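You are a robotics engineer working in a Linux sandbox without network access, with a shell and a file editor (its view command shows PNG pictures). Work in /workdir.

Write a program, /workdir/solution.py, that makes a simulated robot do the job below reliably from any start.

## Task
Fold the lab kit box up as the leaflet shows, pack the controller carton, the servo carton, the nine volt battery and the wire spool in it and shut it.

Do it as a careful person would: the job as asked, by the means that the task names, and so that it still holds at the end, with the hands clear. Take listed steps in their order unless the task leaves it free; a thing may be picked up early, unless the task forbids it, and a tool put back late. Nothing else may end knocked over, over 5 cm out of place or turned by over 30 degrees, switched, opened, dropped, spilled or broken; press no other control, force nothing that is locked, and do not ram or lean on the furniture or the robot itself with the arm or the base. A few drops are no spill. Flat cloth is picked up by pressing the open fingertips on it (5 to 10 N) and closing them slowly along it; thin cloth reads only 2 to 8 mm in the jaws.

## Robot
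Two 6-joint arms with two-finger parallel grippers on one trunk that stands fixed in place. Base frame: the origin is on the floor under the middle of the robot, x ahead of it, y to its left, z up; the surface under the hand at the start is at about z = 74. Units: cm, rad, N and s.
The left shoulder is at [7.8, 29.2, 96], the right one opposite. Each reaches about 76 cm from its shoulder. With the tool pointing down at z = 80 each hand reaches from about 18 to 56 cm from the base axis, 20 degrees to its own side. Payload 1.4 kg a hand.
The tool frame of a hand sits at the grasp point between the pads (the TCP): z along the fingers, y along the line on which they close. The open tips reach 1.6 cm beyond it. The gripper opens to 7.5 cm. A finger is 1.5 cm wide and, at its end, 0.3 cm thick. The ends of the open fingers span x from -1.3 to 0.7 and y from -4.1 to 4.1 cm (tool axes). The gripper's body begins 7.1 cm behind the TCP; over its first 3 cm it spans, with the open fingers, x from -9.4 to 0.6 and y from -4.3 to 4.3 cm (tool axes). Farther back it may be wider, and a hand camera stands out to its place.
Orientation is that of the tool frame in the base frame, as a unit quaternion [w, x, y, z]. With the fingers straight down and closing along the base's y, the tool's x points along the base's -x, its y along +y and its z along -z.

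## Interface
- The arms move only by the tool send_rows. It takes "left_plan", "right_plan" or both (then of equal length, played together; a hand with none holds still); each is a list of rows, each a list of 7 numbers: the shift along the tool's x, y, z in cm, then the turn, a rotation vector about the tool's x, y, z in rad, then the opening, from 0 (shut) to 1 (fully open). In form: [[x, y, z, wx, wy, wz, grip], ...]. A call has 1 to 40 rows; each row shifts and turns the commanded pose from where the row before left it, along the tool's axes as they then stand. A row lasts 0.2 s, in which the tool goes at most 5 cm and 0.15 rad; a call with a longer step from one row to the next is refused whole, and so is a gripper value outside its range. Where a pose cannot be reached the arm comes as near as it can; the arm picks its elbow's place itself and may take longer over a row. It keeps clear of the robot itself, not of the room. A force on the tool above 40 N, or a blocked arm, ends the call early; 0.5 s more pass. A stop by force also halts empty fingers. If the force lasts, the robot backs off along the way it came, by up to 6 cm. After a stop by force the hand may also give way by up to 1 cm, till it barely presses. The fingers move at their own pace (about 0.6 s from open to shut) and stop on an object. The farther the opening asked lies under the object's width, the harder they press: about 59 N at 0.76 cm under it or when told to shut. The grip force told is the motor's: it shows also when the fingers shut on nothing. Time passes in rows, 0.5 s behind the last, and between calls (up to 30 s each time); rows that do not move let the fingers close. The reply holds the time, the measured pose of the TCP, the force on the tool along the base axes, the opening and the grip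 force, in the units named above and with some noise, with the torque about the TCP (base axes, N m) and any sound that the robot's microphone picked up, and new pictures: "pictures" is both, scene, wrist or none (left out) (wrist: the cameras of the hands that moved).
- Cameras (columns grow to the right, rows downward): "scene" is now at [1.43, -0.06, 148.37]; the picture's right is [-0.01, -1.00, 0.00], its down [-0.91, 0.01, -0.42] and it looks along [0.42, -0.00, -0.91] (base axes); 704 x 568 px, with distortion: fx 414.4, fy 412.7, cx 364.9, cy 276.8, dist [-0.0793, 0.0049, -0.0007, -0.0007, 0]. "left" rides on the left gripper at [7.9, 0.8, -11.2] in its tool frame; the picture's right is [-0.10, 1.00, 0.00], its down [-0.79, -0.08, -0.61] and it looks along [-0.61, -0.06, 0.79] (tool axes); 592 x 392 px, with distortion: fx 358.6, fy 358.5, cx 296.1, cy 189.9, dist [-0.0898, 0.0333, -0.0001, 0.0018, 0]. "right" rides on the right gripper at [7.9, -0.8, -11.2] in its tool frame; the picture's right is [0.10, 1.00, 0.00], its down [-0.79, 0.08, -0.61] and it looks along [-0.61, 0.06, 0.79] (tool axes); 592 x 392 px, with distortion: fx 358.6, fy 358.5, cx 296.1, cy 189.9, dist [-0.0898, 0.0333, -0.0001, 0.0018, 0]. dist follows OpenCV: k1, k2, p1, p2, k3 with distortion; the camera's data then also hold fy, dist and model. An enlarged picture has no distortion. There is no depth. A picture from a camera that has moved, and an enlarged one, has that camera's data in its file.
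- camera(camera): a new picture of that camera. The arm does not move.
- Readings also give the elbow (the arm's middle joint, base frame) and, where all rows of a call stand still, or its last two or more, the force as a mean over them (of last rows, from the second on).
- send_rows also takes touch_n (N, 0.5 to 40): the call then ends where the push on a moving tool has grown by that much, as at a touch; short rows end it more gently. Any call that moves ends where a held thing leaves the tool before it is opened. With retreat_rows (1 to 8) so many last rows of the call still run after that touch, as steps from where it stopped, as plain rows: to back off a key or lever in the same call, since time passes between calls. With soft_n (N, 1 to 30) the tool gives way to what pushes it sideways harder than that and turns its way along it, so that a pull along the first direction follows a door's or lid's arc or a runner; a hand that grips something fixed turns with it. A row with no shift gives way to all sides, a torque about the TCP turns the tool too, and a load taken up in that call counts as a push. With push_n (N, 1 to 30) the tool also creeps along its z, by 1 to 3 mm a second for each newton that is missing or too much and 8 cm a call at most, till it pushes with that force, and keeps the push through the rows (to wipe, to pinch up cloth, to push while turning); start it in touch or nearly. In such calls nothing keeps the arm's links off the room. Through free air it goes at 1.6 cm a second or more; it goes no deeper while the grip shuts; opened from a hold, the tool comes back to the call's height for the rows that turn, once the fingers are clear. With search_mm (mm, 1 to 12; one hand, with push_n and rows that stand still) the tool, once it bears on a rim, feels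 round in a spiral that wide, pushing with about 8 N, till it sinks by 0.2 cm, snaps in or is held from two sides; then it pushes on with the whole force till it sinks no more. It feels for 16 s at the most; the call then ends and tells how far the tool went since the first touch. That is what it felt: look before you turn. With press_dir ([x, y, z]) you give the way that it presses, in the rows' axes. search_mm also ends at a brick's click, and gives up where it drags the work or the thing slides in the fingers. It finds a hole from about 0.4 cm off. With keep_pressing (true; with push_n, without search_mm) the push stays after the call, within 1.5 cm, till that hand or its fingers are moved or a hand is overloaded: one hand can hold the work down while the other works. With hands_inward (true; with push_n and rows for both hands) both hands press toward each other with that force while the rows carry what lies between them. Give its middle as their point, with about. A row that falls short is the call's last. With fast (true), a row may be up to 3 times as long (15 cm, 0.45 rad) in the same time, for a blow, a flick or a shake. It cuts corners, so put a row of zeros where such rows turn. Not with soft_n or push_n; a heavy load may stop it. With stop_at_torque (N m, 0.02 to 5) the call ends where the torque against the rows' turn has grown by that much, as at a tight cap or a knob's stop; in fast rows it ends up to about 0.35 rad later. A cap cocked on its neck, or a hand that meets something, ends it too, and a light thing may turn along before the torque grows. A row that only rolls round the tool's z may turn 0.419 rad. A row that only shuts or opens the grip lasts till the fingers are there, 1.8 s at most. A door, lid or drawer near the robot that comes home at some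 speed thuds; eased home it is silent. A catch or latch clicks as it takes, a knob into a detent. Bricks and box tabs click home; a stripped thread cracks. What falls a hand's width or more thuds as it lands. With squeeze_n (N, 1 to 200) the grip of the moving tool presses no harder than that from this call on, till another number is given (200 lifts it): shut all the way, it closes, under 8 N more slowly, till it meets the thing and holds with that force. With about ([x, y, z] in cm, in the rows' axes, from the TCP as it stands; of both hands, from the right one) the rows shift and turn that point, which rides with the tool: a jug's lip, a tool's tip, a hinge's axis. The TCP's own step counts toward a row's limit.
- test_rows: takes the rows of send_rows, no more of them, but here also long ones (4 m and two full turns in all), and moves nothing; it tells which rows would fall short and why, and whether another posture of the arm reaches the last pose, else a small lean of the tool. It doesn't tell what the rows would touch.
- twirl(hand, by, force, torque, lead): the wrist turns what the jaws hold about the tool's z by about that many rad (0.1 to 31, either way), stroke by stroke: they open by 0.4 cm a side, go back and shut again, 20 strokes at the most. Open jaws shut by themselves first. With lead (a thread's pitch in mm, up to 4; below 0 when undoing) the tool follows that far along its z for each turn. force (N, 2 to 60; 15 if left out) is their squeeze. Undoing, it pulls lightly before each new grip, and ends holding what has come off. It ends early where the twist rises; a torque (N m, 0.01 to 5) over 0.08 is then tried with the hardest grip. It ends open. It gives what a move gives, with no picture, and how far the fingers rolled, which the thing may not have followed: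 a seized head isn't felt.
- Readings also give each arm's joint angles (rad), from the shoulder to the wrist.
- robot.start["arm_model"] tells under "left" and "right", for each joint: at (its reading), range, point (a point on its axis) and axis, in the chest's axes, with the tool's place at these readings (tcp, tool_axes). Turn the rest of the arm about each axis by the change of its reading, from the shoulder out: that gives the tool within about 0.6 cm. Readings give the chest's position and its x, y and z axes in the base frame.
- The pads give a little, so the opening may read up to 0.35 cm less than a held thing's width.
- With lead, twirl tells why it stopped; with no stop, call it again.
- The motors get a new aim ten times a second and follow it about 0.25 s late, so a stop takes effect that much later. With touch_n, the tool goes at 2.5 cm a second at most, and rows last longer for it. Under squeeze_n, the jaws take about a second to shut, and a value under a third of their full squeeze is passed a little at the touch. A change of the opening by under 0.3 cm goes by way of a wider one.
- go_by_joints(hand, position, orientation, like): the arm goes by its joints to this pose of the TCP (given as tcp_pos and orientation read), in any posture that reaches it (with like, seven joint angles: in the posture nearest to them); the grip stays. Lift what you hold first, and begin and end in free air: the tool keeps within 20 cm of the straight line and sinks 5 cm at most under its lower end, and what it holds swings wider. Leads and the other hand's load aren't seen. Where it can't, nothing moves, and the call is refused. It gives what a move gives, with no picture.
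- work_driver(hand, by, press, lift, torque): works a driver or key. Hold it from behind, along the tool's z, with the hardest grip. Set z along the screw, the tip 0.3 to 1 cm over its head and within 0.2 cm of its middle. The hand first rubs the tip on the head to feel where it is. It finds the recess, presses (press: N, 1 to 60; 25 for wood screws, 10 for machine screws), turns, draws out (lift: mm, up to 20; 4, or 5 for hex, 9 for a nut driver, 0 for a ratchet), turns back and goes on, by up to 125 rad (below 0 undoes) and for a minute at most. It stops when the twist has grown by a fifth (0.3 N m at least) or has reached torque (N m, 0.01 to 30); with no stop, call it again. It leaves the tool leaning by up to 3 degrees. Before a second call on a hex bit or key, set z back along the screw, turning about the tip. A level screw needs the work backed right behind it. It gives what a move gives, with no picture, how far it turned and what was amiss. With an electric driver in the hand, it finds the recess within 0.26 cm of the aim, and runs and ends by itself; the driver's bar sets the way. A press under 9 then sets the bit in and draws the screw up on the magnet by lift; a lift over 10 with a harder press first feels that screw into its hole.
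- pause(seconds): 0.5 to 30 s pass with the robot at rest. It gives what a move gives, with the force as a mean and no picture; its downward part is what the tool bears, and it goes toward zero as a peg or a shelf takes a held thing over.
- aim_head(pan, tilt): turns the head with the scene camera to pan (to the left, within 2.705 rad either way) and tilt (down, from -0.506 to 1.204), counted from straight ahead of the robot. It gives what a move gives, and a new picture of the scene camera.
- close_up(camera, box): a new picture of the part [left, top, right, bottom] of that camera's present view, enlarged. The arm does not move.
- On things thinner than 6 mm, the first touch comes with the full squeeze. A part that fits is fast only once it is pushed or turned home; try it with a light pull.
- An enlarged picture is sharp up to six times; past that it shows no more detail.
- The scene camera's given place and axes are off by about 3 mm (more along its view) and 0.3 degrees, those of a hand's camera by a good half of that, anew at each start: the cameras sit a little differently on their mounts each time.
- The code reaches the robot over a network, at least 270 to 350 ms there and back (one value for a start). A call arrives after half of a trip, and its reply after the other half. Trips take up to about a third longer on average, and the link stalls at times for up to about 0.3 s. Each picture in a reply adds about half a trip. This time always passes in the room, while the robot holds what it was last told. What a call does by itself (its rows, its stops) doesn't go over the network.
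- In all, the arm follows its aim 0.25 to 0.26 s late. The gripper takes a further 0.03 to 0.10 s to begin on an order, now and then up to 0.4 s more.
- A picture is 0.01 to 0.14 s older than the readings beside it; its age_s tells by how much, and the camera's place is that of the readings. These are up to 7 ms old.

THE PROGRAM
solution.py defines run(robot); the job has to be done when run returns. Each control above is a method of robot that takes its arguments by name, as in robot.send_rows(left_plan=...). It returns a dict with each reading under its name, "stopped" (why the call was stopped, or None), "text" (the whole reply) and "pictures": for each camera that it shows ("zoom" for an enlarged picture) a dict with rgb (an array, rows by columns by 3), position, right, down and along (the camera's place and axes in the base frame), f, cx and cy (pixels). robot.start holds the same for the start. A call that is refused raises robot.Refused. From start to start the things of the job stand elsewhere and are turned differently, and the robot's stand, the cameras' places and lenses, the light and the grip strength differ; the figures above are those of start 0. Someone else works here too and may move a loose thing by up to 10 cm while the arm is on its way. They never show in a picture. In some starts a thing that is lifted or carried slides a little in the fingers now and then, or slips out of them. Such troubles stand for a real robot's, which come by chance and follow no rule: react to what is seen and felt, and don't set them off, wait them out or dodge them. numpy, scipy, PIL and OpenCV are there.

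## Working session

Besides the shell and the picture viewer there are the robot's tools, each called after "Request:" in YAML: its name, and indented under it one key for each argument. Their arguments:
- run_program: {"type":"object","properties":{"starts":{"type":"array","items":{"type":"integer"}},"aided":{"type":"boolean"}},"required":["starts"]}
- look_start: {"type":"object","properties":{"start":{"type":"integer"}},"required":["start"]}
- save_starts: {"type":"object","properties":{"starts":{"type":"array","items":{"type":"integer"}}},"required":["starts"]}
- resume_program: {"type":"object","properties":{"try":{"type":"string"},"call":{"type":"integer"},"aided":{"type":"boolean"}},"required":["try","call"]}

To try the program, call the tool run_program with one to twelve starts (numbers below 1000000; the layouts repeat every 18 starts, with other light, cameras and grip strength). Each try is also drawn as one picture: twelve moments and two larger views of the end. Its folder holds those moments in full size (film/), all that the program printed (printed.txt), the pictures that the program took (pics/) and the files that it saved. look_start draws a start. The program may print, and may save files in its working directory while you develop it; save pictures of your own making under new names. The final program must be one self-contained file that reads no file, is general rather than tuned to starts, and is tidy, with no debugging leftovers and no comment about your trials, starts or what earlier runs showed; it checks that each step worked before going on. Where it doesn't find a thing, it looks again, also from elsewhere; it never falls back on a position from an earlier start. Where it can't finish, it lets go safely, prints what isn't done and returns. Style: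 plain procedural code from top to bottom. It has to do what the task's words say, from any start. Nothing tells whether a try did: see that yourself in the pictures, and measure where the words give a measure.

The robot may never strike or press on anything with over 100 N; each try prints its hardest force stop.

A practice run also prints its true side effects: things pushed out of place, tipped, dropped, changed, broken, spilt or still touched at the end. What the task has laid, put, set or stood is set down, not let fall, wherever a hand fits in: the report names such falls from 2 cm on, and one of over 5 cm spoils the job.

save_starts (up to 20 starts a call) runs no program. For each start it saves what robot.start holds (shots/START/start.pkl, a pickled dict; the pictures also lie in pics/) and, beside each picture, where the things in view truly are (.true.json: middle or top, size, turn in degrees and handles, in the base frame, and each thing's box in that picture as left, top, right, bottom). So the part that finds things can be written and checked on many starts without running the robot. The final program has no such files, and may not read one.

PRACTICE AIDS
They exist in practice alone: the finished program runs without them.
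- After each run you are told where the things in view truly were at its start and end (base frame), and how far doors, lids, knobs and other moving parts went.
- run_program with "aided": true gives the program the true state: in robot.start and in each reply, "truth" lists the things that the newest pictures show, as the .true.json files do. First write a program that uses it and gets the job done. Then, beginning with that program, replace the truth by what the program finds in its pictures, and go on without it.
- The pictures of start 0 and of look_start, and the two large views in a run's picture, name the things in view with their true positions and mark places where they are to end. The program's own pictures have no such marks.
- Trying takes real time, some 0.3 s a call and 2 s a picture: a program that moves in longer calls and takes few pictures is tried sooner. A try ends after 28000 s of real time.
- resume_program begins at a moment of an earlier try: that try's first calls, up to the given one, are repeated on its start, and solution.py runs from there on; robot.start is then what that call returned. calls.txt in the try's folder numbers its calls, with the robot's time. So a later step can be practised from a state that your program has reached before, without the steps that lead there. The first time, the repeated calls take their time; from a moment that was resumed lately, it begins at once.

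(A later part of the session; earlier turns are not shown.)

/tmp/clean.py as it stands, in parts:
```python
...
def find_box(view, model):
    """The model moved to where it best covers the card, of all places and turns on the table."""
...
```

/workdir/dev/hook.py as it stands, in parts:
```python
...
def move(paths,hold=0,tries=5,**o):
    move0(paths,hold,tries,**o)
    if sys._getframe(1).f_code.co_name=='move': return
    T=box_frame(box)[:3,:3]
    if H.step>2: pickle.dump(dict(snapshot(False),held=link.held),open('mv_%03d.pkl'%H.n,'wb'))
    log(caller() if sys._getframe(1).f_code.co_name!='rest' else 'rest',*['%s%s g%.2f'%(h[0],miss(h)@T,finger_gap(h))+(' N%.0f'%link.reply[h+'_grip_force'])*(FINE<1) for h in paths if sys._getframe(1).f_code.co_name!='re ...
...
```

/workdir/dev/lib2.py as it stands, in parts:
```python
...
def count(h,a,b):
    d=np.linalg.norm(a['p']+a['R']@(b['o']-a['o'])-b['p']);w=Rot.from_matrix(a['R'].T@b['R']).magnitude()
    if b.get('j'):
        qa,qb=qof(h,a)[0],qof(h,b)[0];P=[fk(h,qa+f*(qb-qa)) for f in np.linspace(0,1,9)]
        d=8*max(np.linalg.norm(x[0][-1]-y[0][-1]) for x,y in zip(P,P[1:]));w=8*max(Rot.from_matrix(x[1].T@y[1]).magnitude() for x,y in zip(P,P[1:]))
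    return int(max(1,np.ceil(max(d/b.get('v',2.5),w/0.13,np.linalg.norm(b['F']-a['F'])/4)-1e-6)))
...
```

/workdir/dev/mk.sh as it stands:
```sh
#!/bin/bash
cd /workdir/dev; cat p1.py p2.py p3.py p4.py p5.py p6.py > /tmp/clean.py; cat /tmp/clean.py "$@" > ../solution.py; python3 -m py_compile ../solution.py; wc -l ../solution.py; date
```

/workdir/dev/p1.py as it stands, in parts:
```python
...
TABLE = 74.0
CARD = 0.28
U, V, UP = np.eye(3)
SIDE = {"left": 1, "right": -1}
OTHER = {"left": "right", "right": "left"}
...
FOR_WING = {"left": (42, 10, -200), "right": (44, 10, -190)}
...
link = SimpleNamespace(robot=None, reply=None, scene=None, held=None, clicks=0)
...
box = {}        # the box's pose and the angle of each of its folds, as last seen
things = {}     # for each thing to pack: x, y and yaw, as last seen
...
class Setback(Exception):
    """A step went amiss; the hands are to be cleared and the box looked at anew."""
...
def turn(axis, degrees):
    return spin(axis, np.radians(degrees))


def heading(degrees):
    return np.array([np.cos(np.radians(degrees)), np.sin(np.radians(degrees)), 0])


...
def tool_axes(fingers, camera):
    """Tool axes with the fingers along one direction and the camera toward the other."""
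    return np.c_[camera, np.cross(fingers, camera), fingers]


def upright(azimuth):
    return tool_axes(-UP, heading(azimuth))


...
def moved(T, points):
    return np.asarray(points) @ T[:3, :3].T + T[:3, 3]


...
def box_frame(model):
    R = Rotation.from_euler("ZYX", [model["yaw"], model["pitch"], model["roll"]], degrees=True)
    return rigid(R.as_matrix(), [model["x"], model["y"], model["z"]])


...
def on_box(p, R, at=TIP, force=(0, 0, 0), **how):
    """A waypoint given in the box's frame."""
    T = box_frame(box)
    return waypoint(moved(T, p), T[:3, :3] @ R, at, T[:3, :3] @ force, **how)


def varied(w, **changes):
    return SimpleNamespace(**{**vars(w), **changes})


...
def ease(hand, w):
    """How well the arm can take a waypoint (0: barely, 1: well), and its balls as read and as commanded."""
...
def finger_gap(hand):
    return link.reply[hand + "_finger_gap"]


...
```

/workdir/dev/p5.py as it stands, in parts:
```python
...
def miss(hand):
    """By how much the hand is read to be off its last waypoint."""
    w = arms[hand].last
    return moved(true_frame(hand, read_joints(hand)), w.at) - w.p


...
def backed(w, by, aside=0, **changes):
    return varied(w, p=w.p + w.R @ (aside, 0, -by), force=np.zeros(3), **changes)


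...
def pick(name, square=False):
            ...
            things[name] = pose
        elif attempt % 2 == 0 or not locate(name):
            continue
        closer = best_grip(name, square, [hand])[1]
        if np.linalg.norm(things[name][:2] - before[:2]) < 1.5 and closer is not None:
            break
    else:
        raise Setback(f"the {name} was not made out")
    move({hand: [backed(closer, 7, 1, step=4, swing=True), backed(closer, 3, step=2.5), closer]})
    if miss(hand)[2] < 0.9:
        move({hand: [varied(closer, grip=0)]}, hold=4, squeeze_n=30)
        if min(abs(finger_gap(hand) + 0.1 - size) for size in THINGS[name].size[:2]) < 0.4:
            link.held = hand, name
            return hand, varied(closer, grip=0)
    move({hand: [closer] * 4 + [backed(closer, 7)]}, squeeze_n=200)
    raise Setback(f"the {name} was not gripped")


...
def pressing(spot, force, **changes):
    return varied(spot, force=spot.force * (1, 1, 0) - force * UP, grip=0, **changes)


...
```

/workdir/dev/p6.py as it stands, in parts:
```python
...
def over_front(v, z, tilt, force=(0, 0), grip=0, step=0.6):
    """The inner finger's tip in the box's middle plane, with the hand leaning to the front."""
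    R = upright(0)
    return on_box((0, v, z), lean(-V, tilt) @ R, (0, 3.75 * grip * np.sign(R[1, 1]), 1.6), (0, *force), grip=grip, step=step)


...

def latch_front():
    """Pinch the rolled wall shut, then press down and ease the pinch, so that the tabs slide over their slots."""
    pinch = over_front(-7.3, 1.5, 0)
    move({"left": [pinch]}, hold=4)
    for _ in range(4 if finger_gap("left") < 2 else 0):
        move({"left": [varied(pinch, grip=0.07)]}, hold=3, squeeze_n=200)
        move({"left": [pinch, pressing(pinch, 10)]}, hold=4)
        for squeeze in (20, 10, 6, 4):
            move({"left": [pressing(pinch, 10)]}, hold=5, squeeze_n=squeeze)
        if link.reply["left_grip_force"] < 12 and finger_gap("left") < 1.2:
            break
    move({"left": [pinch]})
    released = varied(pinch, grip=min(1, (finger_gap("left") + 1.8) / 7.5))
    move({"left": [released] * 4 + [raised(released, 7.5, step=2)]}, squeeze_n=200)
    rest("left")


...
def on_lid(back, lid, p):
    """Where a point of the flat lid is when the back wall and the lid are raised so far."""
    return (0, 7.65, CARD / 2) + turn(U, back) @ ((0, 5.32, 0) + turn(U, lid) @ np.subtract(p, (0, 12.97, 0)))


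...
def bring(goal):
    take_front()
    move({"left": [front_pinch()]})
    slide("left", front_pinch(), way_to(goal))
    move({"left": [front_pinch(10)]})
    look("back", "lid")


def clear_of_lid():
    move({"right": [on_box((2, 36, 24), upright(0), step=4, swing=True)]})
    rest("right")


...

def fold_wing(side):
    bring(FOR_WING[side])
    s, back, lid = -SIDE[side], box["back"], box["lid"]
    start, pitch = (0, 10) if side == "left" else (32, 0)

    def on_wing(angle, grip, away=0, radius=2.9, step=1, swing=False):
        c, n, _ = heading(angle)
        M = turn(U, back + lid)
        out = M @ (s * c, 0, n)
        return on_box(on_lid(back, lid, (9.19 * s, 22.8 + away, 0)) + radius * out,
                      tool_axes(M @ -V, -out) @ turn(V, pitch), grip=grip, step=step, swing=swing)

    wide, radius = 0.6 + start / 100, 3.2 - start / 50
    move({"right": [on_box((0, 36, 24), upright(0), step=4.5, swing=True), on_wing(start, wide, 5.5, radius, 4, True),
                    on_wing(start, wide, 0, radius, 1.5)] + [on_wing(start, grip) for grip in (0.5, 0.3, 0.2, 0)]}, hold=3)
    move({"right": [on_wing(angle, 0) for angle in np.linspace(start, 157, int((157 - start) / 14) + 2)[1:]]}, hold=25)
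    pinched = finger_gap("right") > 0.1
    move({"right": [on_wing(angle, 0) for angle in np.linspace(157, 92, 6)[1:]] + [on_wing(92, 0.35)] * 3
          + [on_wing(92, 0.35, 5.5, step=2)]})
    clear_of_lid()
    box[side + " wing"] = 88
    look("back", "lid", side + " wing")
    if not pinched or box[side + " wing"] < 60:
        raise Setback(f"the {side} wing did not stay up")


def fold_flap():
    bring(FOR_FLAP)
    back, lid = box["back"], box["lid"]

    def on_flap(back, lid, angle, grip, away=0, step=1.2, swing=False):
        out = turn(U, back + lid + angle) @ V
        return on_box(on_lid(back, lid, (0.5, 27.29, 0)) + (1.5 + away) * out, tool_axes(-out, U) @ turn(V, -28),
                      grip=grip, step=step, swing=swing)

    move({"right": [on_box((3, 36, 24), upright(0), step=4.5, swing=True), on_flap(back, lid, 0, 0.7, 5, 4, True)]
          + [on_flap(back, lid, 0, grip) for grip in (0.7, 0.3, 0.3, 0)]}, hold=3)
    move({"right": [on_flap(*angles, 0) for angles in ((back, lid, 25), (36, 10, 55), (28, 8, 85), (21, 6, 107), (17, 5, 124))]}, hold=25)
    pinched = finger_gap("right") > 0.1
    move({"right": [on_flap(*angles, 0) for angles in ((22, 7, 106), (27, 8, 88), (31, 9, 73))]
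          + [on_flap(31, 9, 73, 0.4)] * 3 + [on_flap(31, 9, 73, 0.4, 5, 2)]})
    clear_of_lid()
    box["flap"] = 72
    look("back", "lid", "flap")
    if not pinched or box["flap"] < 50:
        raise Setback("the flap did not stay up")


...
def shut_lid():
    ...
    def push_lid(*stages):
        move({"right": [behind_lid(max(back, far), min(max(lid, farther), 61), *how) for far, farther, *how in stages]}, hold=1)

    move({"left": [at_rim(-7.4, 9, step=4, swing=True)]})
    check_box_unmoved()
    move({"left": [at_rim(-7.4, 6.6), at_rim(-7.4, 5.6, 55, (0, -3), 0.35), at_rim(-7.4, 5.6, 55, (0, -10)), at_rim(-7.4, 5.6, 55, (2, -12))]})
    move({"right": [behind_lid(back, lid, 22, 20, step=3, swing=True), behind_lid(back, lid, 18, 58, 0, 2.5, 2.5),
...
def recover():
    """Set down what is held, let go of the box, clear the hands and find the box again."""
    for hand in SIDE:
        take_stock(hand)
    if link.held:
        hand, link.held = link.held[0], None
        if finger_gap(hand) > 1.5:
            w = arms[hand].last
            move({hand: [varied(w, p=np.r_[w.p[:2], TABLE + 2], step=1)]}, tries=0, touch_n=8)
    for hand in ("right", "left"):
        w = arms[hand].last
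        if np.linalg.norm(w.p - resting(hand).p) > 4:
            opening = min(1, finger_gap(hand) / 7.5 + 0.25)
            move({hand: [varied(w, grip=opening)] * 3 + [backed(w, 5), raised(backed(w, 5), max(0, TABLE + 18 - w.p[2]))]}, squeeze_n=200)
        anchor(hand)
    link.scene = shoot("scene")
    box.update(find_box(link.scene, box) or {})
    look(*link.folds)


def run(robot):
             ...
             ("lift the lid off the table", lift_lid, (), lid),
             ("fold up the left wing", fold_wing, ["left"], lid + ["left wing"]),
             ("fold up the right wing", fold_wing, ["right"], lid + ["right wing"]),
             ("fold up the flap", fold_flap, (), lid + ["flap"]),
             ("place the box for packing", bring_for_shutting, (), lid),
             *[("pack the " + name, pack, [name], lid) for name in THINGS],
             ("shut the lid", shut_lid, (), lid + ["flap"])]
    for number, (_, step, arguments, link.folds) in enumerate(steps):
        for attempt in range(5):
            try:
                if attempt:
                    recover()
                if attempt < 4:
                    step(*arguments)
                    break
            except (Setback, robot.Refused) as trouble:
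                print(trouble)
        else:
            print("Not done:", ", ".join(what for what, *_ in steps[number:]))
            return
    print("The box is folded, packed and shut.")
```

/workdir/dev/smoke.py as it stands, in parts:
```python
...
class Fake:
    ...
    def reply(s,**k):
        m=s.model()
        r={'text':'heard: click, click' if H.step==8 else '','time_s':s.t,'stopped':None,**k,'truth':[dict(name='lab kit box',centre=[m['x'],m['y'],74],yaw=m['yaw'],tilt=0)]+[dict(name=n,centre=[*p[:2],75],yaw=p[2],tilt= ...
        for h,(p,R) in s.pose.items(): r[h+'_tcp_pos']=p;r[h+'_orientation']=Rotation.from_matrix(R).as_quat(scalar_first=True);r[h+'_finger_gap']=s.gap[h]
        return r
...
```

View /tmp/a.png

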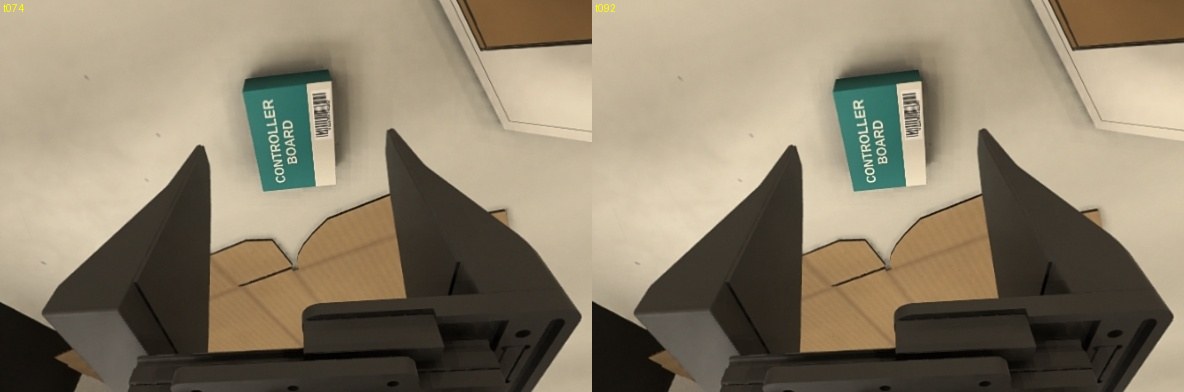

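```bash
cd /workdir/dev; python3 - <<'E'
def sub(f,old,new):
    s=open(f).read();assert s.count(old)==1,(f,old,s.count(old));open(f,'w').write(s.replace(old,new))
def between(f,a,b,new):
    s=open(f).read();i=s.index(a);j=s.index(b,i);open(f,'w').write(s[:i]+new+s[j:])
between('p6.py','def latch_front():','    released = varied(pinch','''def latch_front():
    """Pinch the rolled wall shut, then press down and ease the pinch, so that the fingers draw the tabs into their slots."""
    pinch = over_front(-7.3, 1.5, 0)
    for first in (12, 200, 8, 200, 6):
        move({"left": [pinch]}, hold=6, squeeze_n=first)
        if finger_gap("left") < 1.15:
            for squeeze in (12, 8, 6, 4):
                move({"left": [pressing(pinch, 10)]}, hold=5, squeeze_n=min(first, squeeze))
            move({"left": [pinch]})
            if link.reply["left_grip_force"] < 10:
                break
        move({"left": [varied(pinch, grip=min(1, (finger_gap("left") + 0.4) / 7.5))]}, hold=2)
''')
between('p6.py','def fold_wing(side):','    clear_of_lid()\n    box[side + " wing"] = 88','''def fold_wing(side):
    bring(FOR_WING[side])
    s, back, lid, now = -SIDE[side], box["back"], box["lid"], box[side + " wing"]

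    def on_wing(angle, grip, away=0, radius=3.4, step=1, swing=False):
        c, n, _ = heading(angle)
        M = turn(U, back + lid)
        out = M @ (s * c, 0, n)
        return on_box(on_lid(back, lid, (9.19 * s, 23.8 + away, 0)) + radius * out,
                      tool_axes(M @ -V, -out) @ turn(V, 10 * (side == "left")), grip=grip, step=step, swing=swing)

    # Where the arm cannot get level with the wing, the lower finger lifts it as the jaws shut.
    lead = next((lead for lead in range(0, 48, 2) if ease("right", on_wing(now + lead, 0))[0] > 0.6), 48)
    start, wide, radius = now + lead, min(1, 0.6 + lead / 100), 3.4 - lead / 40
    move({"right": [on_box((0, 36, 24), upright(0), step=4.5, swing=True), on_wing(start, wide, 4.5, radius, 4, True),
                    on_wing(start, wide, 0, radius, 1.5)] + [on_wing(start, grip) for grip in (0.5, 0.3, 0.2, 0)]}, hold=4)
    move({"right": [on_wing(angle, 0) for angle in np.linspace(start, 159, int((159 - start) / 14) + 2)[1:]]}, hold=25)
    pinched = finger_gap("right") > 0.1
    move({"right": [on_wing(angle, 0) for angle in np.linspace(159, 93, 6)[1:]] + [on_wing(93, 0.35)] * 3
          + [on_wing(93, 0.35, 4.5, step=2)]})
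''')
sub('p6.py','box[side + " wing"] = 88','box[side + " wing"] = 90')
sub('p6.py','''    back, lid = box["back"], box["lid"]

    def on_flap(back, lid, angle''','''    back, lid, now = box["back"], box["lid"], box["flap"]

    def on_flap(back, lid, angle''')
sub('p6.py','''on_flap(back, lid, 0, 0.7, 5, 4, True)]
          + [on_flap(back, lid, 0, grip) for''','''on_flap(back, lid, now, 0.7, 5, 4, True)]
          + [on_flap(back, lid, now, grip) for''')
sub('p6.py','''for far, farther, *how in stages]}, hold=1)
''','''for far, farther, *how in stages]}, hold=1)
        if miss("right")[2] > 1.5:
            box.update(back=45, lid=20)
            raise Setback("the lid met something on its way down")
''')
sub('p6.py','''    box.update(find_box(link.scene, box) or {})
''','''    found = find_box(link.scene, box) or box
    shift = box_frame(found) @ np.linalg.inv(box_frame(box))
    for name in filter(is_packed, things):
        things[name][:2] = moved(shift, np.r_[things[name][:2], TABLE])[:2]
    box.update(found)
''')
sub('p6.py','for attempt in range(5):','for attempt in range(TRIES + 1):')
sub('p6.py','if attempt < 4:','if attempt < TRIES:')
sub('p1.py','CARD = 0.28\n','CARD = 0.28\nTRIES = 6\n')
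sub('p5.py','''    move({hand: [backed(closer, 7, 1, step=4, swing=True), backed(closer, 3, step=2.5), closer]})
    if miss(hand)[2] < 0.9:
''','''    move({hand: [backed(closer, 7, 1, step=4, swing=True), backed(closer, 3, step=2.5), closer]})
    if miss(hand)[2] > 0.9:
        closer = varied(closer, p=closer.p - miss(hand) * (1, 1, 0))
        move({hand: [backed(closer, 5), closer]})
    if miss(hand)[2] < 0.9:
''')
E
cat > /tmp/x.py <<'E'
_l=latch_front
def latch_front():
    global FINE
    FINE=0.9;_l();FINE=2
E
./mk.sh hook.py /tmp/x.py; cat p4.py | sed -n 1,103p; timeout 500 python3 smoke.py 2>&1 | tail -5
```

```text
1702 ../solution.py
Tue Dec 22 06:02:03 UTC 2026


# ---------------------------------------------------------------- finding the things

# hue: the range of log red / green and of log blue / green; berth: its place on the box's floor
THINGS = {
    "controller carton": SimpleNamespace(size=(7.5, 5.2, 2.0), hue=(-9, -0.45, -0.3, 0.22), berth=(4.2, -2.4)),
    "servo carton": SimpleNamespace(size=(5.6, 3.8, 2.0), hue=(-9, -0.15, 0.28, 9), berth=(-3.6, -3.1)),
    "nine volt battery": SimpleNamespace(size=(4.8, 2.6, 1.7), hue=(0, 0.33, -9, -0.6), berth=(3.9, 3.8)),
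    "wire spool": SimpleNamespace(size=(4.8, 4.8, 2.0), hue=(0.42, 9, -9, -0.35), berth=(-3.4, 2.6)),
}


def hue_map(logs, name):
    red, blue = logs[..., 0] - logs[..., 1], logs[..., 2] - logs[..., 1]
    a, b, c, d = THINGS[name].hue
    return (a < red) & (red < b) & (c < blue) & (blue < d) & (logs[..., 1] > -1.7)


def spot(view, name, near=(40, 0), within=70):
    """Roughly where on the table the thing's colour shows, or None."""
    patches = ~grown(~grown(hue_map(colours(view), name), 3), 4)
    _, _, stats, centres = cv2.connectedComponentsWithStats(patches.astype(np.uint8))
    found = []
    for area, centre in zip(stats[1:, cv2.CC_STAT_AREA], centres[1:]):
        p = on_level(view, centre, TABLE + 1.6)
        size = area * (np.linalg.norm(p - view.pose[:3, 3]) / view.K[0, 0]) ** 2
        if 0.8 < size < 70 and np.linalg.norm(p[:2] - near) < within:
            found.append((size, *p[:2]))
    return np.array(max(found)[1:]) if found else None


def thing_parts(name, x, y, yaw):
    """The thing's solid and, on a carton, its white strip."""
    length, width, height = THINGS[name].size
    T = rigid(turn(UP, yaw), (x, y, TABLE))
    if length == width:
        return moved(T, slab([heading(a)[:2] * width / 2 for a in range(0, 360, 20)], height)), []
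    solid = moved(T, slab(product((-length / 2, length / 2), (-width / 2, width / 2)), height))
    strip = moved(T, list(product((-length / 2, length / 2), (-0.5 * width, -0.18 * width), [height])))
    return solid, [strip] * ("carton" in name)


def cropped(view, points):
    pixels = project(view, points)
    limit = np.array(view.rgb.shape[1::-1])
    left, top = np.clip(pixels.min(axis=0), 0, limit - 20).astype(int)
    right, bottom = np.clip(pixels.max(axis=0), 20, limit).astype(int)
    return varied(view, rgb=view.rgb[top:bottom, left:right], K=view.K - [[0, 0, left], [0, 0, top], [0, 0, 0]])


def fit_thing(view, name, near):
    """The thing's x, y and yaw, by matching its outline round a rough place; None if it fits ill."""
    view = cropped(view, slab(product(near[0] + (-7, 7), near[1] + (-7, 7)), 0) + TABLE * UP)
    logs = colours(view)
    cm = view.K[0, 0] / np.linalg.norm(np.r_[near, TABLE] - view.pose[:3, 3])
    own = hue_map(logs, name)
    dark = (logs.max(axis=2) < -0.45) & ~np.any([hue_map(logs, other) for other in THINGS], axis=0)
    bulky = grown(~grown(~dark, int(2 * cm)), int(2.2 * cm))
    seen = own if "carton" in name else own | dark & ~bulky
    seen = ~grown(~grown(seen, int(0.3 * cm)), int(0.3 * cm))
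    evidence = np.where(own, 1.5, np.where(bulky, 0, 2.0 * seen - 1)).astype(np.float32)
    pose = np.r_[near, 0]
    for turns, reach in ((range(0, 360, 12), 2.5), (range(-12, 13, 4), 0.8), (range(-3, 4), 0.4)):
        pad = int(reach * cm)
        padded = np.pad(evidence, pad)
        tries = []
        for yaw in pose[2] + turns:
            solid, strip = thing_parts(name, *pose[:2], yaw)
            shape = outline_image(view, [solid]) - outline_image(view, strip)
            _, score, _, place = cv2.minMaxLoc(cv2.matchTemplate(padded, shape / max(shape.sum(), 1), cv2.TM_CCORR))
            tries.append((score, *place, yaw))
        score, *place, yaw = max(tries)
        pixel = project(view, np.r_[pose[:2], TABLE + 1]) + place - pad
        pose = np.r_[on_level(view, pixel, TABLE + 1)[:2], wrap(yaw)]
    return pose if score > 0.55 else None


def search_views():
    """Pictures that between them show the whole table, the cheapest first."""
    link.scene = shoot("scene")
    yield link.scene
    for y in (30, -30, 0):
        yield close_up([(18, y - 20, TABLE), (60, y + 20, TABLE), (18, y + 20, TABLE), (60, y - 20, TABLE)], 10)
    for hand, y in product(SIDE, (36, 14)):
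        w = waypoint((33, y * SIDE[hand], TABLE + 26), upright(-90 * SIDE[hand]), grip=1, step=4.5, swing=True)
        move({hand: [w]}, hold=1)
        view = shoot(hand)
        rest(hand)
        yield view


def locate(name):
    """Find the thing anew; tells whether its outline was made out too."""
    rest()
    near = next((p for p in (spot(view, name) for view in search_views()) if p is not None), None)
    if near is None:
        raise Setback(f"the {name} was not found")
    view = close_up([np.r_[near, TABLE]], 55)
    nearer = spot(view, name, near, 5)
    pose = fit_thing(view, name, near if nearer is None else nearer)
    things[name] = np.r_[near, 0] if pose is None else pose
    return pose is not None
Traceback (most recent call last):
  File "/workdir/dev/smoke.py", line 5, in <module>
    N=int(sys.argv[1]);start=pickle.load(open('/workdir/shots/%d/start.pkl'%N,'rb'))
          ~~~~~~~~^^^
IndexError: list index out of range
```

```bash
cd /workdir/dev; (timeout 500 python3 smoke.py 3 2>&1 | tail -5); SHORT=1 timeout 400 python3 dry.py 3 2>&1 | tail -25 | cut -c1-160
```

```text
  File "<string>", line 1577, in run
  File "<string>", line 1685, in step_
  File "<string>", line 694, in calibrate
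  File "<string>", line 1638, in move
KeyError: 'left_grip_force'
== layout 3
   sim 302 s, 78 calls, cpu 11
```

Request:
run_program:
  starts: [36,37,38,39,40,41,42,46,47,48,52,53]
  aided: true

```text
start 36: the program ran to its end; ended at 995 s after 339 calls; force stops 0; side effects: none; picture: runs/071_start36/film.png
truly, at the start (base frame, cm): lab kit box middle [34.6, 5.3, 74.1], turned -63.0 degrees; controller carton middle [47.5, 33.2, 75.0], turned 7.0 degrees; lab kit box inside top [34.8, 5.4, 74.3], turned -63.0 degrees; servo carton middle [26.7, 33.4, 75.0], turned 98.0 degrees; nine volt battery middle [23.8, -18.6, 74.8], turned 8.0 degrees; wire spool middle [42.8, -32.7, 75.0], turned 70.0 degrees; lab kit box wall top middle [22.8, -0.8, 74.1], turned to -0.0 degrees (shut 90.0, open 0.0); lab kit box front wall middle [25.5, 0.5, 74.1], turned to -0.0 degrees (shut 90.0, open 0.0); lab kit box inner wall middle [20.2, -2.2, 74.1], turned to -0.0 degrees (shut 90.0, open 0.0); lab kit box right front ear middle [31.2, -10.4, 74.1], turned to -0.0 degrees (shut 90.0, open 0.0); lab kit box left side middle [29.0, 16.2, 74.1], turned to 0.0 degrees (shut 90.0, open 0.0); lab kit box right side middle [40.3, -5.7, 74.1], turned to 0.0 degrees (shut 90.0, open 0.0); lab kit box left back ear middle [38.1, 20.9, 74.1], turned to 0.0 degrees (shut 90.0, open 0.0); lab kit box left front ear middle [19.9, 11.5, 74.1], turned to -0.0 degrees (shut 90.0, open 0.0); lab kit box back wall middle [43.8, 10.0, 74.1], turned to -0.0 degrees (shut 90.0, open 0.0); lab kit box left lid wing middle [47.7, 24.6, 74.1], turned to 0.0 degrees (shut 90.0, open 0.0)
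truly, at the end (base frame, cm): lab kit box middle [39.1, 5.2, 74.1], turned 174.0 degrees; servo carton middle [42.7, 7.8, 75.3], turned 174.0 degrees; lab kit box wall top middle [39.8, 12.5, 79.5], turned to 90.4 degrees (shut 90.0, open 0.0); lab kit box front wall middle [39.8, 12.8, 76.8], turned to 89.5 degrees (shut 90.0, open 0.0); lab kit box inner wall middle [39.8, 12.1, 76.8], turned to 88.9 degrees (shut 90.0, open 0.0); lab kit box lid flap middle [39.7, 11.7, 77.2], turned to 87.1 degrees (shut 90.0, open 0.0); lab kit box right side middle [29.5, 6.1, 76.8], turned to 89.8 degrees (shut 90.0, open 0.0); lab kit box right lid wing middle [29.9, 5.7, 77.4], turned to 89.6 degrees (shut 90.0, open 0.0)
truly, parts that move: lab kit box wall top turns from 90 (shut) to 0 (open) degrees: -0 at the start, -0 to 96.4 on the way, 90.4 at the end; lab kit box front wall turns from 90 (shut) to 0 (open) degrees: -0 at the start, -0.1 to 91 on the way, 89.5 at the end; lab kit box inner wall turns from 90 (shut) to 0 (open) degrees: -0 at the start, -0 to 110.8 on the way, 88.9 at the end; lab kit box right front ear turns from 90 (shut) to 0 (open) degrees: -0 at the start, -76.7 to 141.3 on the way, 89.6 at the end; lab kit box left side turns from 90 (shut) to 0 (open) degrees: 0 at the start, 0 to 160.2 on the way, 89.8 at the end; lab kit box right side turns from 90 (shut) to 0 (open) degrees: 0 at the start, 0 to 160.5 on the way, 89.8 at the end; lab kit box left back ear turns from 90 (shut) to 0 (open) degrees: 0 at the start, -75.8 to 157.3 on the way, 89.5 at the end; lab kit box left front ear turns from 90 (shut) to 0 (open) degrees: -0 at the start, -75.9 to 141.3 on the way, 89.6 at the end
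The box is folded, packed and shut.

start 37: the program ran to its end; ended at 1048 s after 354 calls; force stops 0; side effects: none; picture: runs/071_start37/film.png
truly, at the start (base frame, cm): lab kit box middle [44.2, -3.1, 74.1], turned -90.0 degrees; controller carton middle [46.8, 19.0, 75.0], turned 73.0 degrees; lab kit box inside top [44.4, -3.1, 74.3], turned -90.0 degrees; servo carton middle [28.6, 23.3, 75.0], turned 162.0 degrees; nine volt battery middle [36.8, -27.4, 74.8], turned -122.0 degrees; wire spool middle [53.8, -24.2, 75.0], turned 45.0 degrees; lab kit box left front ear middle [33.9, 9.2, 74.1], turned to -0.0 degrees (shut 90.0, open 0.0); lab kit box right front ear middle [34.0, -15.4, 74.1], turned to -0.0 degrees (shut 90.0, open 0.0); lab kit box right side middle [44.2, -15.5, 74.1], turned to 0.0 degrees (shut 90.0, open 0.0); lab kit box left side middle [44.2, 9.2, 74.1], turned to 0.0 degrees (shut 90.0, open 0.0); lab kit box wall top middle [30.9, -3.1, 74.1], turned to -0.0 degrees (shut 90.0, open 0.0); lab kit box front wall middle [33.9, -3.1, 74.1], turned to -0.0 degrees (shut 90.0, open 0.0); lab kit box inner wall middle [28.0, -3.2, 74.1], turned to -0.0 degrees (shut 90.0, open 0.0); lab kit box right back ear middle [54.5, -15.4, 74.1], turned to 0.0 degrees (shut 90.0, open 0.0); lab kit box left back ear middle [54.5, 9.2, 74.1], turned to 0.0 degrees (shut 90.0, open 0.0); lab kit box back wall middle [54.5, -3.1, 74.1], turned to -0.0 degrees (shut 90.0, open 0.0)
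truly, at the end (base frame, cm): lab kit box middle [39.2, 4.5, 74.1], turned 174.0 degrees; controller carton middle [34.9, 7.2, 75.3], turned 174.0 degrees; servo carton middle [42.9, 7.2, 75.3], turned 174.0 degrees; lab kit box wall top middle [40.0, 11.8, 79.5], turned to 90.4 degrees (shut 90.0, open 0.0); lab kit box front wall middle [40.0, 12.2, 76.8], turned to 89.5 degrees (shut 90.0, open 0.0); lab kit box inner wall middle [39.9, 11.5, 76.8], turned to 88.8 degrees (shut 90.0, open 0.0); lab kit box lid flap middle [39.9, 11.0, 77.1], turned to 86.7 degrees (shut 90.0, open 0.0); lab kit box right side middle [29.6, 5.6, 76.8], turned to 90.0 degrees (shut 90.0, open 0.0); lab kit box right lid wing middle [30.0, 5.1, 77.3], turned to 90.8 degrees (shut 90.0, open 0.0)
truly, parts that move: lab kit box left front ear turns from 90 (shut) to 0 (open) degrees: -0 at the start, -75.9 to 141.7 on the way, 89.6 at the end; lab kit box right front ear turns from 90 (shut) to 0 (open) degrees: -0 at the start, -75.8 to 141.6 on the way, 89.6 at the end; lab kit box right side turns from 90 (shut) to 0 (open) degrees: 0 at the start, 0 to 160.2 on the way, 90 at the end; lab kit box left side turns from 90 (shut) to 0 (open) degrees: 0 at the start, 0 to 160.2 on the way, 90.1 at the end; lab kit box wall top turns from 90 (shut) to 0 (open) degrees: -0 at the start, -0 to 97.6 on the way, 90.4 at the end; lab kit box front wall turns from 90 (shut) to 0 (open) degrees: -0 at the start, -0.1 to 90.9 on the way, 89.5 at the end; lab kit box inner wall turns from 90 (shut) to 0 (open) degrees: -0 at the start, -0 to 110.3 on the way, 88.8 at the end; lab kit box right back ear turns from 90 (shut) to 0 (open) degrees: 0 at the start, -75.7 to 157.6 on the way, 89.5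 at the end
The box is folded, packed and shut.

start 38: the program ran to its end; ended at 1017 s after 348 calls; force stops 0; side effects: none; picture: runs/071_start38/film.png
truly, at the start (base frame, cm): lab kit box middle [40.1, 1.2, 74.1], turned -56.0 degrees; controller carton middle [33.7, 36.7, 75.0], turned 170.0 degrees; lab kit box inside top [40.3, 1.3, 74.3], turned -56.0 degrees; servo carton middle [30.4, 27.1, 75.0], turned 51.0 degrees; nine volt battery middle [24.7, -34.5, 74.8], turned 154.0 degrees; wire spool middle [33.4, -26.3, 75.0], turned -180.0 degrees; lab kit box wall top middle [29.2, -6.3, 74.1], turned to -0.0 degrees (shut 90.0, open 0.0); lab kit box inner wall middle [26.7, -8.0, 74.1], turned to -0.0 degrees (shut 90.0, open 0.0); lab kit box left side middle [33.2, 11.4, 74.1], turned to 0.0 degrees (shut 90.0, open 0.0); lab kit box front wall middle [31.6, -4.6, 74.1], turned to -0.0 degrees (shut 90.0, open 0.0); lab kit box left back ear middle [41.6, 17.1, 74.1], turned to 0.0 degrees (shut 90.0, open 0.0); lab kit box right front ear middle [38.6, -14.8, 74.1], turned to -0.0 degrees (shut 90.0, open 0.0); lab kit box right side middle [47.1, -9.0, 74.1], turned to 0.0 degrees (shut 90.0, open 0.0); lab kit box left front ear middle [24.7, 5.5, 74.1], turned to -0.0 degrees (shut 90.0, open 0.0); lab kit box left lid wing middle [50.7, 22.0, 74.1], turned to 0.0 degrees (shut 90.0, open 0.0); lab kit box back wall middle [48.7, 7.0, 74.1], turned to -0.0 degrees (shut 90.0, open 0.0)
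truly, at the end (base frame, cm): lab kit box middle [39.0, 4.3, 74.1], turned 175.0 degrees; servo carton middle [42.8, 7.4, 75.3], turned -4.0 degrees; lab kit box wall top middle [39.7, 11.6, 79.5], turned to 89.8 degrees (shut 90.0, open 0.0); lab kit box front wall middle [39.8, 12.0, 76.8], turned to 89.5 degrees (shut 90.0, open 0.0); lab kit box inner wall middle [39.7, 11.3, 76.8], turned to 89.4 degrees (shut 90.0, open 0.0); lab kit box lid flap middle [39.6, 10.8, 77.1], turned to 86.9 degrees (shut 90.0, open 0.0); box leaflet middle [66.6, 47.8, 87.3], turned -69.0 degrees; lab kit box right side middle [29.4, 5.2, 76.8], turned to 89.9 degrees (shut 90.0, open 0.0); lab kit box right lid wing middle [29.8, 4.8, 77.4], turned to 89.8 degrees (shut 90.0, open 0.0)
truly, parts that move: lab kit box wall top turns from 90 (shut) to 0 (open) degrees: -0 at the start, -0 to 97.7 on the way, 89.8 at the end; lab kit box inner wall turns from 90 (shut) to 0 (open) degrees: -0 at the start, -0 to 112.3 on the way, 89.4 at the end; lab kit box left side turns from 90 (shut) to 0 (open) degrees: 0 at the start, 0 to 160.3 on the way, 89.9 at the end; lab kit box front wall turns from 90 (shut) to 0 (open) degrees: -0 at the start, -0.1 to 90.9 on the way, 89.5 at the end; lab kit box left back ear turns from 90 (shut) to 0 (open) degrees: 0 at the start, -76.3 to 155.4 on the way, 88.1 at the end; lab kit box right front ear turns from 90 (shut) to 0 (open) degrees: -0 at the start, -76.5 to 141.3 on the way, 89.6 at the end; lab kit box right side turns from 90 (shut) to 0 (open) degrees: 0 at the start, 0 to 160.4 on the way, 89.9 at the end; lab kit box left front ear turns from 90 (shut) to 0 (open) degrees: -0 at the start, -76.4 to 142.2 on the way, 89.6 at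 the end
The box is folded, packed and shut.

start 39: the program ran to its end; ended at 1069 s after 389 calls; force stops 0; side effects: wire spool was let fall 3 cm into its place; picture: runs/071_start39/film.png
truly, at the start (base frame, cm): lab kit box middle [48.7, -3.6, 74.1], turned -151.0 degrees; controller carton middle [38.0, 34.3, 75.0], turned 49.0 degrees; lab kit box inside top [48.8, -3.8, 74.3], turned -151.0 degrees; servo carton middle [24.7, 7.1, 75.0], turned 138.0 degrees; nine volt battery middle [32.0, -20.6, 74.8], turned -46.0 degrees; wire spool middle [29.2, -37.0, 75.0], turned -41.0 degrees; lab kit box right back ear middle [43.0, -18.6, 74.1], turned to 0.0 degrees (shut 90.0, open 0.0); lab kit box right side middle [38.0, -9.7, 74.1], turned to 0.0 degrees (shut 90.0, open 0.0); lab kit box inner wall middle [40.8, 10.5, 74.1], turned to -0.0 degrees (shut 90.0, open 0.0); lab kit box right front ear middle [33.0, -0.7, 74.1], turned to -0.0 degrees (shut 90.0, open 0.0); lab kit box wall top middle [42.2, 8.0, 74.1], turned to -0.0 degrees (shut 90.0, open 0.0); lab kit box right lid wing middle [49.0, -27.0, 74.1], turned to 0.0 degrees (shut 90.0, open 0.0); lab kit box front wall middle [43.7, 5.4, 74.1], turned to -0.0 degrees (shut 90.0, open 0.0); lab kit box back wall middle [53.8, -12.6, 74.1], turned to -0.0 degrees (shut 90.0, open 0.0); lab kit box lid middle [58.6, -21.2, 74.1], turned to 0.0 degrees (shut 90.0, open 0.0); lab kit box left front ear middle [54.4, 11.3, 74.1], turned to -0.0 degrees (shut 90.0, open 0.0)
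truly, at the end (base frame, cm): lab kit box middle [39.9, 42.9, 74.1], turned -167.0 degrees; controller carton middle [34.5, 42.3, 75.3], turned 14.0 degrees; lab kit box inside top [39.9, 42.8, 74.3], turned -167.0 degrees; servo carton middle [41.0, 44.2, 75.3], turned -173.0 degrees; nine volt battery middle [36.1, 36.5, 75.1], turned 15.0 degrees; wire spool middle [45.5, 47.7, 75.3], turned 122.0 degrees; lab kit box right side middle [30.4, 40.8, 76.8], turned to 89.4 degrees (shut 90.0, open 0.0); lab kit box wall top middle [38.2, 50.1, 79.5], turned to 89.8 degrees (shut 90.0, open 0.0); lab kit box inner wall middle [38.3, 49.7, 76.8], turned to 89.4 degrees (shut 90.0, open 0.0); lab kit box front wall middle [38.1, 50.4, 76.8], turned to 89.5 degrees (shut 90.0, open 0.0); lab kit box right back ear middle [34.9, 34.2, 76.8], turned to 87.8 degrees (shut 90.0, open 0.0); lab kit box right lid wing middle [35.2, 22.3, 80.0], turned to 90.7 degrees (shut 90.0, open 0.0); lab kit box back wall middle [42.2, 33.0, 74.8], turned to 14.1 degrees (shut 90.0, open 0.0); lab kit box left side middle [49.3, 45.1, 76.8], turned to 89.1 degrees (shut 90.0, open 0.0); lab kit box left back ear middle [48.3, 36.7, 76.8], turned to 77.2 degrees (shut 90.0, open 0.0); lab kit box lid middle [44.2, 23.9, 77.9], turned to 6.4 degrees (shut 90.0, open 0.0)
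truly, parts that move: lab kit box right back ear turns from 90 (shut) to 0 (open) degrees: 0 at the start, -76.8 to 157.6 on the way, 87.8 at the end; lab kit box right side turns from 90 (shut) to 0 (open) degrees: 0 at the start, 0 to 160.5 on the way, 89.4 at the end; lab kit box inner wall turns from 90 (shut) to 0 (open) degrees: -0 at the start, -0 to 109.8 on the way, 89.4 at the end; lab kit box right front ear turns from 90 (shut) to 0 (open) degrees: -0 at the start, -76.9 to 141.2 on the way, 89.6 at the end; lab kit box wall top turns from 90 (shut) to 0 (open) degrees: -0 at the start, -0 to 96.8 on the way, 89.8 at the end; lab kit box right lid wing turns from 90 (shut) to 0 (open) degrees: 0 at the start, 0 to 155 on the way, 90.7 at the end; lab kit box front wall turns from 90 (shut) to 0 (open) degrees: -0 at the start, -0.1 to 91 on the way, 89.5 at the end; lab kit box back wall turns from 90 (shut) to 0 (open) degrees: -0 at the start, -0.9 to 27.2 on the way, 14.1 at the end
the wire spool is not in the box
the box does not look as it should
the box does not look as it should
there is no way to grip the wire spool
the box does not look as it should
the box does not look as it should
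the box does not look as it should
Not done: pack the wire spool, shut the lid

start 40: the program ran to its end; ended at 1061 s after 367 calls; force stops 0; side effects: none; picture: runs/071_start40/film.png
truly, at the start (base frame, cm): lab kit box middle [47.2, 4.6, 74.1], turned -172.0 degrees; controller carton middle [28.7, 24.0, 75.0], turned -66.0 degrees; lab kit box inside top [47.2, 4.4, 74.3], turned -172.0 degrees; servo carton middle [37.2, 29.2, 75.0], turned 87.0 degrees; nine volt battery middle [32.7, -24.4, 74.8], turned -99.0 degrees; wire spool middle [24.1, -21.4, 75.0], turned -148.0 degrees; lab kit box right front ear middle [33.5, 12.9, 74.1], turned to -0.0 degrees (shut 90.0, open 0.0); lab kit box right back ear middle [36.5, -7.4, 74.1], turned to 0.0 degrees (shut 90.0, open 0.0); lab kit box right lid wing middle [39.1, -17.3, 74.1], turned to 0.0 degrees (shut 90.0, open 0.0); lab kit box right side middle [35.0, 2.7, 74.1], turned to 0.0 degrees (shut 90.0, open 0.0); lab kit box wall top middle [45.2, 17.7, 74.1], turned to -0.0 degrees (shut 90.0, open 0.0); lab kit box front wall middle [45.7, 14.8, 74.1], turned to -0.0 degrees (shut 90.0, open 0.0); lab kit box inner wall middle [44.8, 20.6, 74.1], turned to -0.0 degrees (shut 90.0, open 0.0); lab kit box lid middle [50.2, -15.3, 74.1], turned to 0.0 degrees (shut 90.0, open 0.0); lab kit box back wall middle [48.7, -5.7, 74.1], turned to -0.0 degrees (shut 90.0, open 0.0); lab kit box lid flap middle [51.6, -24.6, 74.1], turned to 0.0 degrees (shut 90.0, open 0.0)
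truly, at the end (base frame, cm): lab kit box middle [39.4, 4.6, 74.1], turned 174.0 degrees; servo carton middle [43.0, 7.5, 75.3], turned 177.0 degrees; lab kit box wall top middle [40.1, 12.0, 79.5], turned to 89.6 degrees (shut 90.0, open 0.0); lab kit box front wall middle [40.2, 12.3, 76.8], turned to 89.5 degrees (shut 90.0, open 0.0); lab kit box inner wall middle [40.1, 11.6, 76.8], turned to 89.6 degrees (shut 90.0, open 0.0); lab kit box lid flap middle [40.0, 11.1, 77.2], turned to 87.3 degrees (shut 90.0, open 0.0); lab kit box right side middle [29.8, 5.6, 76.8], turned to 89.9 degrees (shut 90.0, open 0.0); lab kit box right lid wing middle [30.2, 5.1, 77.4], turned to 89.7 degrees (shut 90.0, open 0.0)
truly, parts that move: lab kit box right front ear turns from 90 (shut) to 0 (open) degrees: -0 at the start, -75.5 to 141.4 on the way, 89.6 at the end; lab kit box right back ear turns from 90 (shut) to 0 (open) degrees: 0 at the start, -75.5 to 157.8 on the way, 89.5 at the end; lab kit box right lid wing turns from 90 (shut) to 0 (open) degrees: 0 at the start, 0 to 153.3 on the way, 89.7 at the end; lab kit box right side turns from 90 (shut) to 0 (open) degrees: 0 at the start, 0 to 160.1 on the way, 89.9 at the end; lab kit box wall top turns from 90 (shut) to 0 (open) degrees: -0 at the start, -0 to 97 on the way, 89.6 at the end; lab kit box front wall turns from 90 (shut) to 0 (open) degrees: -0 at the start, -0.1 to 91.1 on the way, 89.5 at the end; lab kit box inner wall turns from 90 (shut) to 0 (open) degrees: -0 at the start, -0 to 111.3 on the way, 89.6 at the end; lab kit box lid turns from 90 (shut) to 0 (open) degrees: 0 at the start, -0.1 to 92.4 on the way, 92.4 at the end
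the controller carton was not gripped
The box is folded, packed and shut.

start 41: the program ran to its end; ended at 1066 s after 363 calls; force stops 0; side effects: none; picture: runs/071_start41/film.png
truly, at the start (base frame, cm): lab kit box middle [44.3, -10.5, 74.1], turned -140.0 degrees; controller carton middle [52.6, 16.8, 75.0], turned 62.0 degrees; lab kit box inside top [44.5, -10.6, 74.3], turned -140.0 degrees; servo carton middle [33.8, 12.1, 75.0], turned -9.0 degrees; nine volt battery middle [30.3, -33.1, 74.8], turned -35.0 degrees; wire spool middle [38.9, -36.0, 75.0], turned -167.0 degrees; lab kit box inner wall middle [33.9, 2.0, 74.1], turned to -0.0 degrees (shut 90.0, open 0.0); lab kit box wall top middle [35.8, -0.2, 74.1], turned to -0.0 degrees (shut 90.0, open 0.0); lab kit box front wall middle [37.7, -2.5, 74.1], turned to -0.0 degrees (shut 90.0, open 0.0); lab kit box right back ear middle [41.5, -26.2, 74.1], turned to 0.0 degrees (shut 90.0, open 0.0); lab kit box right side middle [34.9, -18.3, 74.1], turned to 0.0 degrees (shut 90.0, open 0.0); lab kit box left front ear middle [47.2, 5.3, 74.1], turned to -0.0 degrees (shut 90.0, open 0.0); lab kit box right front ear middle [28.3, -10.4, 74.1], turned to -0.0 degrees (shut 90.0, open 0.0); lab kit box right lid wing middle [48.8, -33.3, 74.1], turned to 0.0 degrees (shut 90.0, open 0.0); lab kit box back wall middle [51.0, -18.4, 74.1], turned to -0.0 degrees (shut 90.0, open 0.0); lab kit box left side middle [53.8, -2.6, 74.1], turned to 0.0 degrees (shut 90.0, open 0.0)
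truly, at the end (base frame, cm): lab kit box middle [39.3, 4.3, 74.1], turned 174.0 degrees; servo carton middle [43.2, 7.3, 75.3], turned -5.0 degrees; lab kit box wall top middle [40.1, 11.6, 79.5], turned to 87.9 degrees (shut 90.0, open 0.0); lab kit box front wall middle [40.1, 11.9, 76.8], turned to 89.5 degrees (shut 90.0, open 0.0); box leaflet middle [65.0, 46.9, 87.3], turned -78.0 degrees; lab kit box inner wall middle [40.0, 11.2, 76.9], turned to 91.3 degrees (shut 90.0, open 0.0); lab kit box lid flap middle [40.0, 10.8, 77.2], turned to 87.1 degrees (shut 90.0, open 0.0); lab kit box right side middle [29.7, 5.3, 76.8], turned to 89.7 degrees (shut 90.0, open 0.0); lab kit box right lid wing middle [30.1, 4.8, 77.4], turned to 89.8 degrees (shut 90.0, open 0.0)
truly, parts that move: lab kit box inner wall turns from 90 (shut) to 0 (open) degrees: -0 at the start, -0 to 111 on the way, 91.3 at the end; lab kit box wall top turns from 90 (shut) to 0 (open) degrees: -0 at the start, -0 to 97 on the way, 87.9 at the end; lab kit box front wall turns from 90 (shut) to 0 (open) degrees: -0 at the start, -0.1 to 91 on the way, 89.5 at the end; lab kit box right back ear turns from 90 (shut) to 0 (open) degrees: 0 at the start, -75.6 to 157.8 on the way, 89.5 at the end; lab kit box right side turns from 90 (shut) to 0 (open) degrees: 0 at the start, 0 to 160.1 on the way, 89.7 at the end; lab kit box left front ear turns from 90 (shut) to 0 (open) degrees: -0 at the start, -75 to 141.7 on the way, 89.6 at the end; lab kit box right front ear turns from 90 (shut) to 0 (open) degrees: -0 at the start, -75.6 to 141.6 on the way, 89.6 at the end; lab kit box right lid wing turns from 90 (shut) to 0 (open) degrees: 0 at the start, 0 to 153 on the way, 89.8 at the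 end
the wire spool was not gripped
The box is folded, packed and shut.

start 42: the program ran to its end; ended at 1002 s after 340 calls; force stops 0; side effects: none; picture: runs/071_start42/film.png
truly, at the start (base frame, cm): lab kit box middle [35.1, -6.3, 74.1], turned -93.0 degrees; controller carton middle [56.2, 15.0, 75.0], turned 65.0 degrees; lab kit box inside top [35.2, -6.3, 74.3], turned -93.0 degrees; servo carton middle [38.0, 20.1, 75.0], turned 109.0 degrees; nine volt battery middle [35.8, -30.7, 74.8], turned 119.0 degrees; wire spool middle [44.1, -29.2, 75.0], turned -168.0 degrees; lab kit box left side middle [35.7, 6.0, 74.1], turned to 0.0 degrees (shut 90.0, open 0.0); lab kit box left front ear middle [25.5, 6.6, 74.1], turned to -0.0 degrees (shut 90.0, open 0.0); lab kit box right side middle [34.4, -18.6, 74.1], turned to 0.0 degrees (shut 90.0, open 0.0); lab kit box right back ear middle [44.6, -19.1, 74.1], turned to 0.0 degrees (shut 90.0, open 0.0); lab kit box left back ear middle [46.0, 5.5, 74.1], turned to 0.0 degrees (shut 90.0, open 0.0); lab kit box right front ear middle [24.1, -18.0, 74.1], turned to -0.0 degrees (shut 90.0, open 0.0); lab kit box front wall middle [24.7, -5.7, 74.1], turned to -0.0 degrees (shut 90.0, open 0.0); lab kit box right lid wing middle [54.9, -18.6, 74.1], turned to 0.0 degrees (shut 90.0, open 0.0); lab kit box wall top middle [21.8, -5.5, 74.1], turned to -0.0 degrees (shut 90.0, open 0.0); lab kit box back wall middle [45.4, -6.8, 74.1], turned to -0.0 degrees (shut 90.0, open 0.0)
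truly, at the end (base frame, cm): lab kit box middle [39.0, 4.8, 74.1], turned 174.0 degrees; servo carton middle [42.7, 7.7, 75.3], turned 175.0 degrees; lab kit box wall top middle [39.8, 12.1, 79.5], turned to 89.6 degrees (shut 90.0, open 0.0); lab kit box front wall middle [39.9, 12.5, 76.8], turned to 89.5 degrees (shut 90.0, open 0.0); lab kit box inner wall middle [39.8, 11.8, 76.8], turned to 89.6 degrees (shut 90.0, open 0.0); lab kit box lid flap middle [39.7, 11.3, 77.1], turned to 87.0 degrees (shut 90.0, open 0.0); lab kit box right side middle [29.4, 5.9, 76.8], turned to 90.0 degrees (shut 90.0, open 0.0); lab kit box right lid wing middle [29.9, 5.4, 77.4], turned to 90.4 degrees (shut 90.0, open 0.0)
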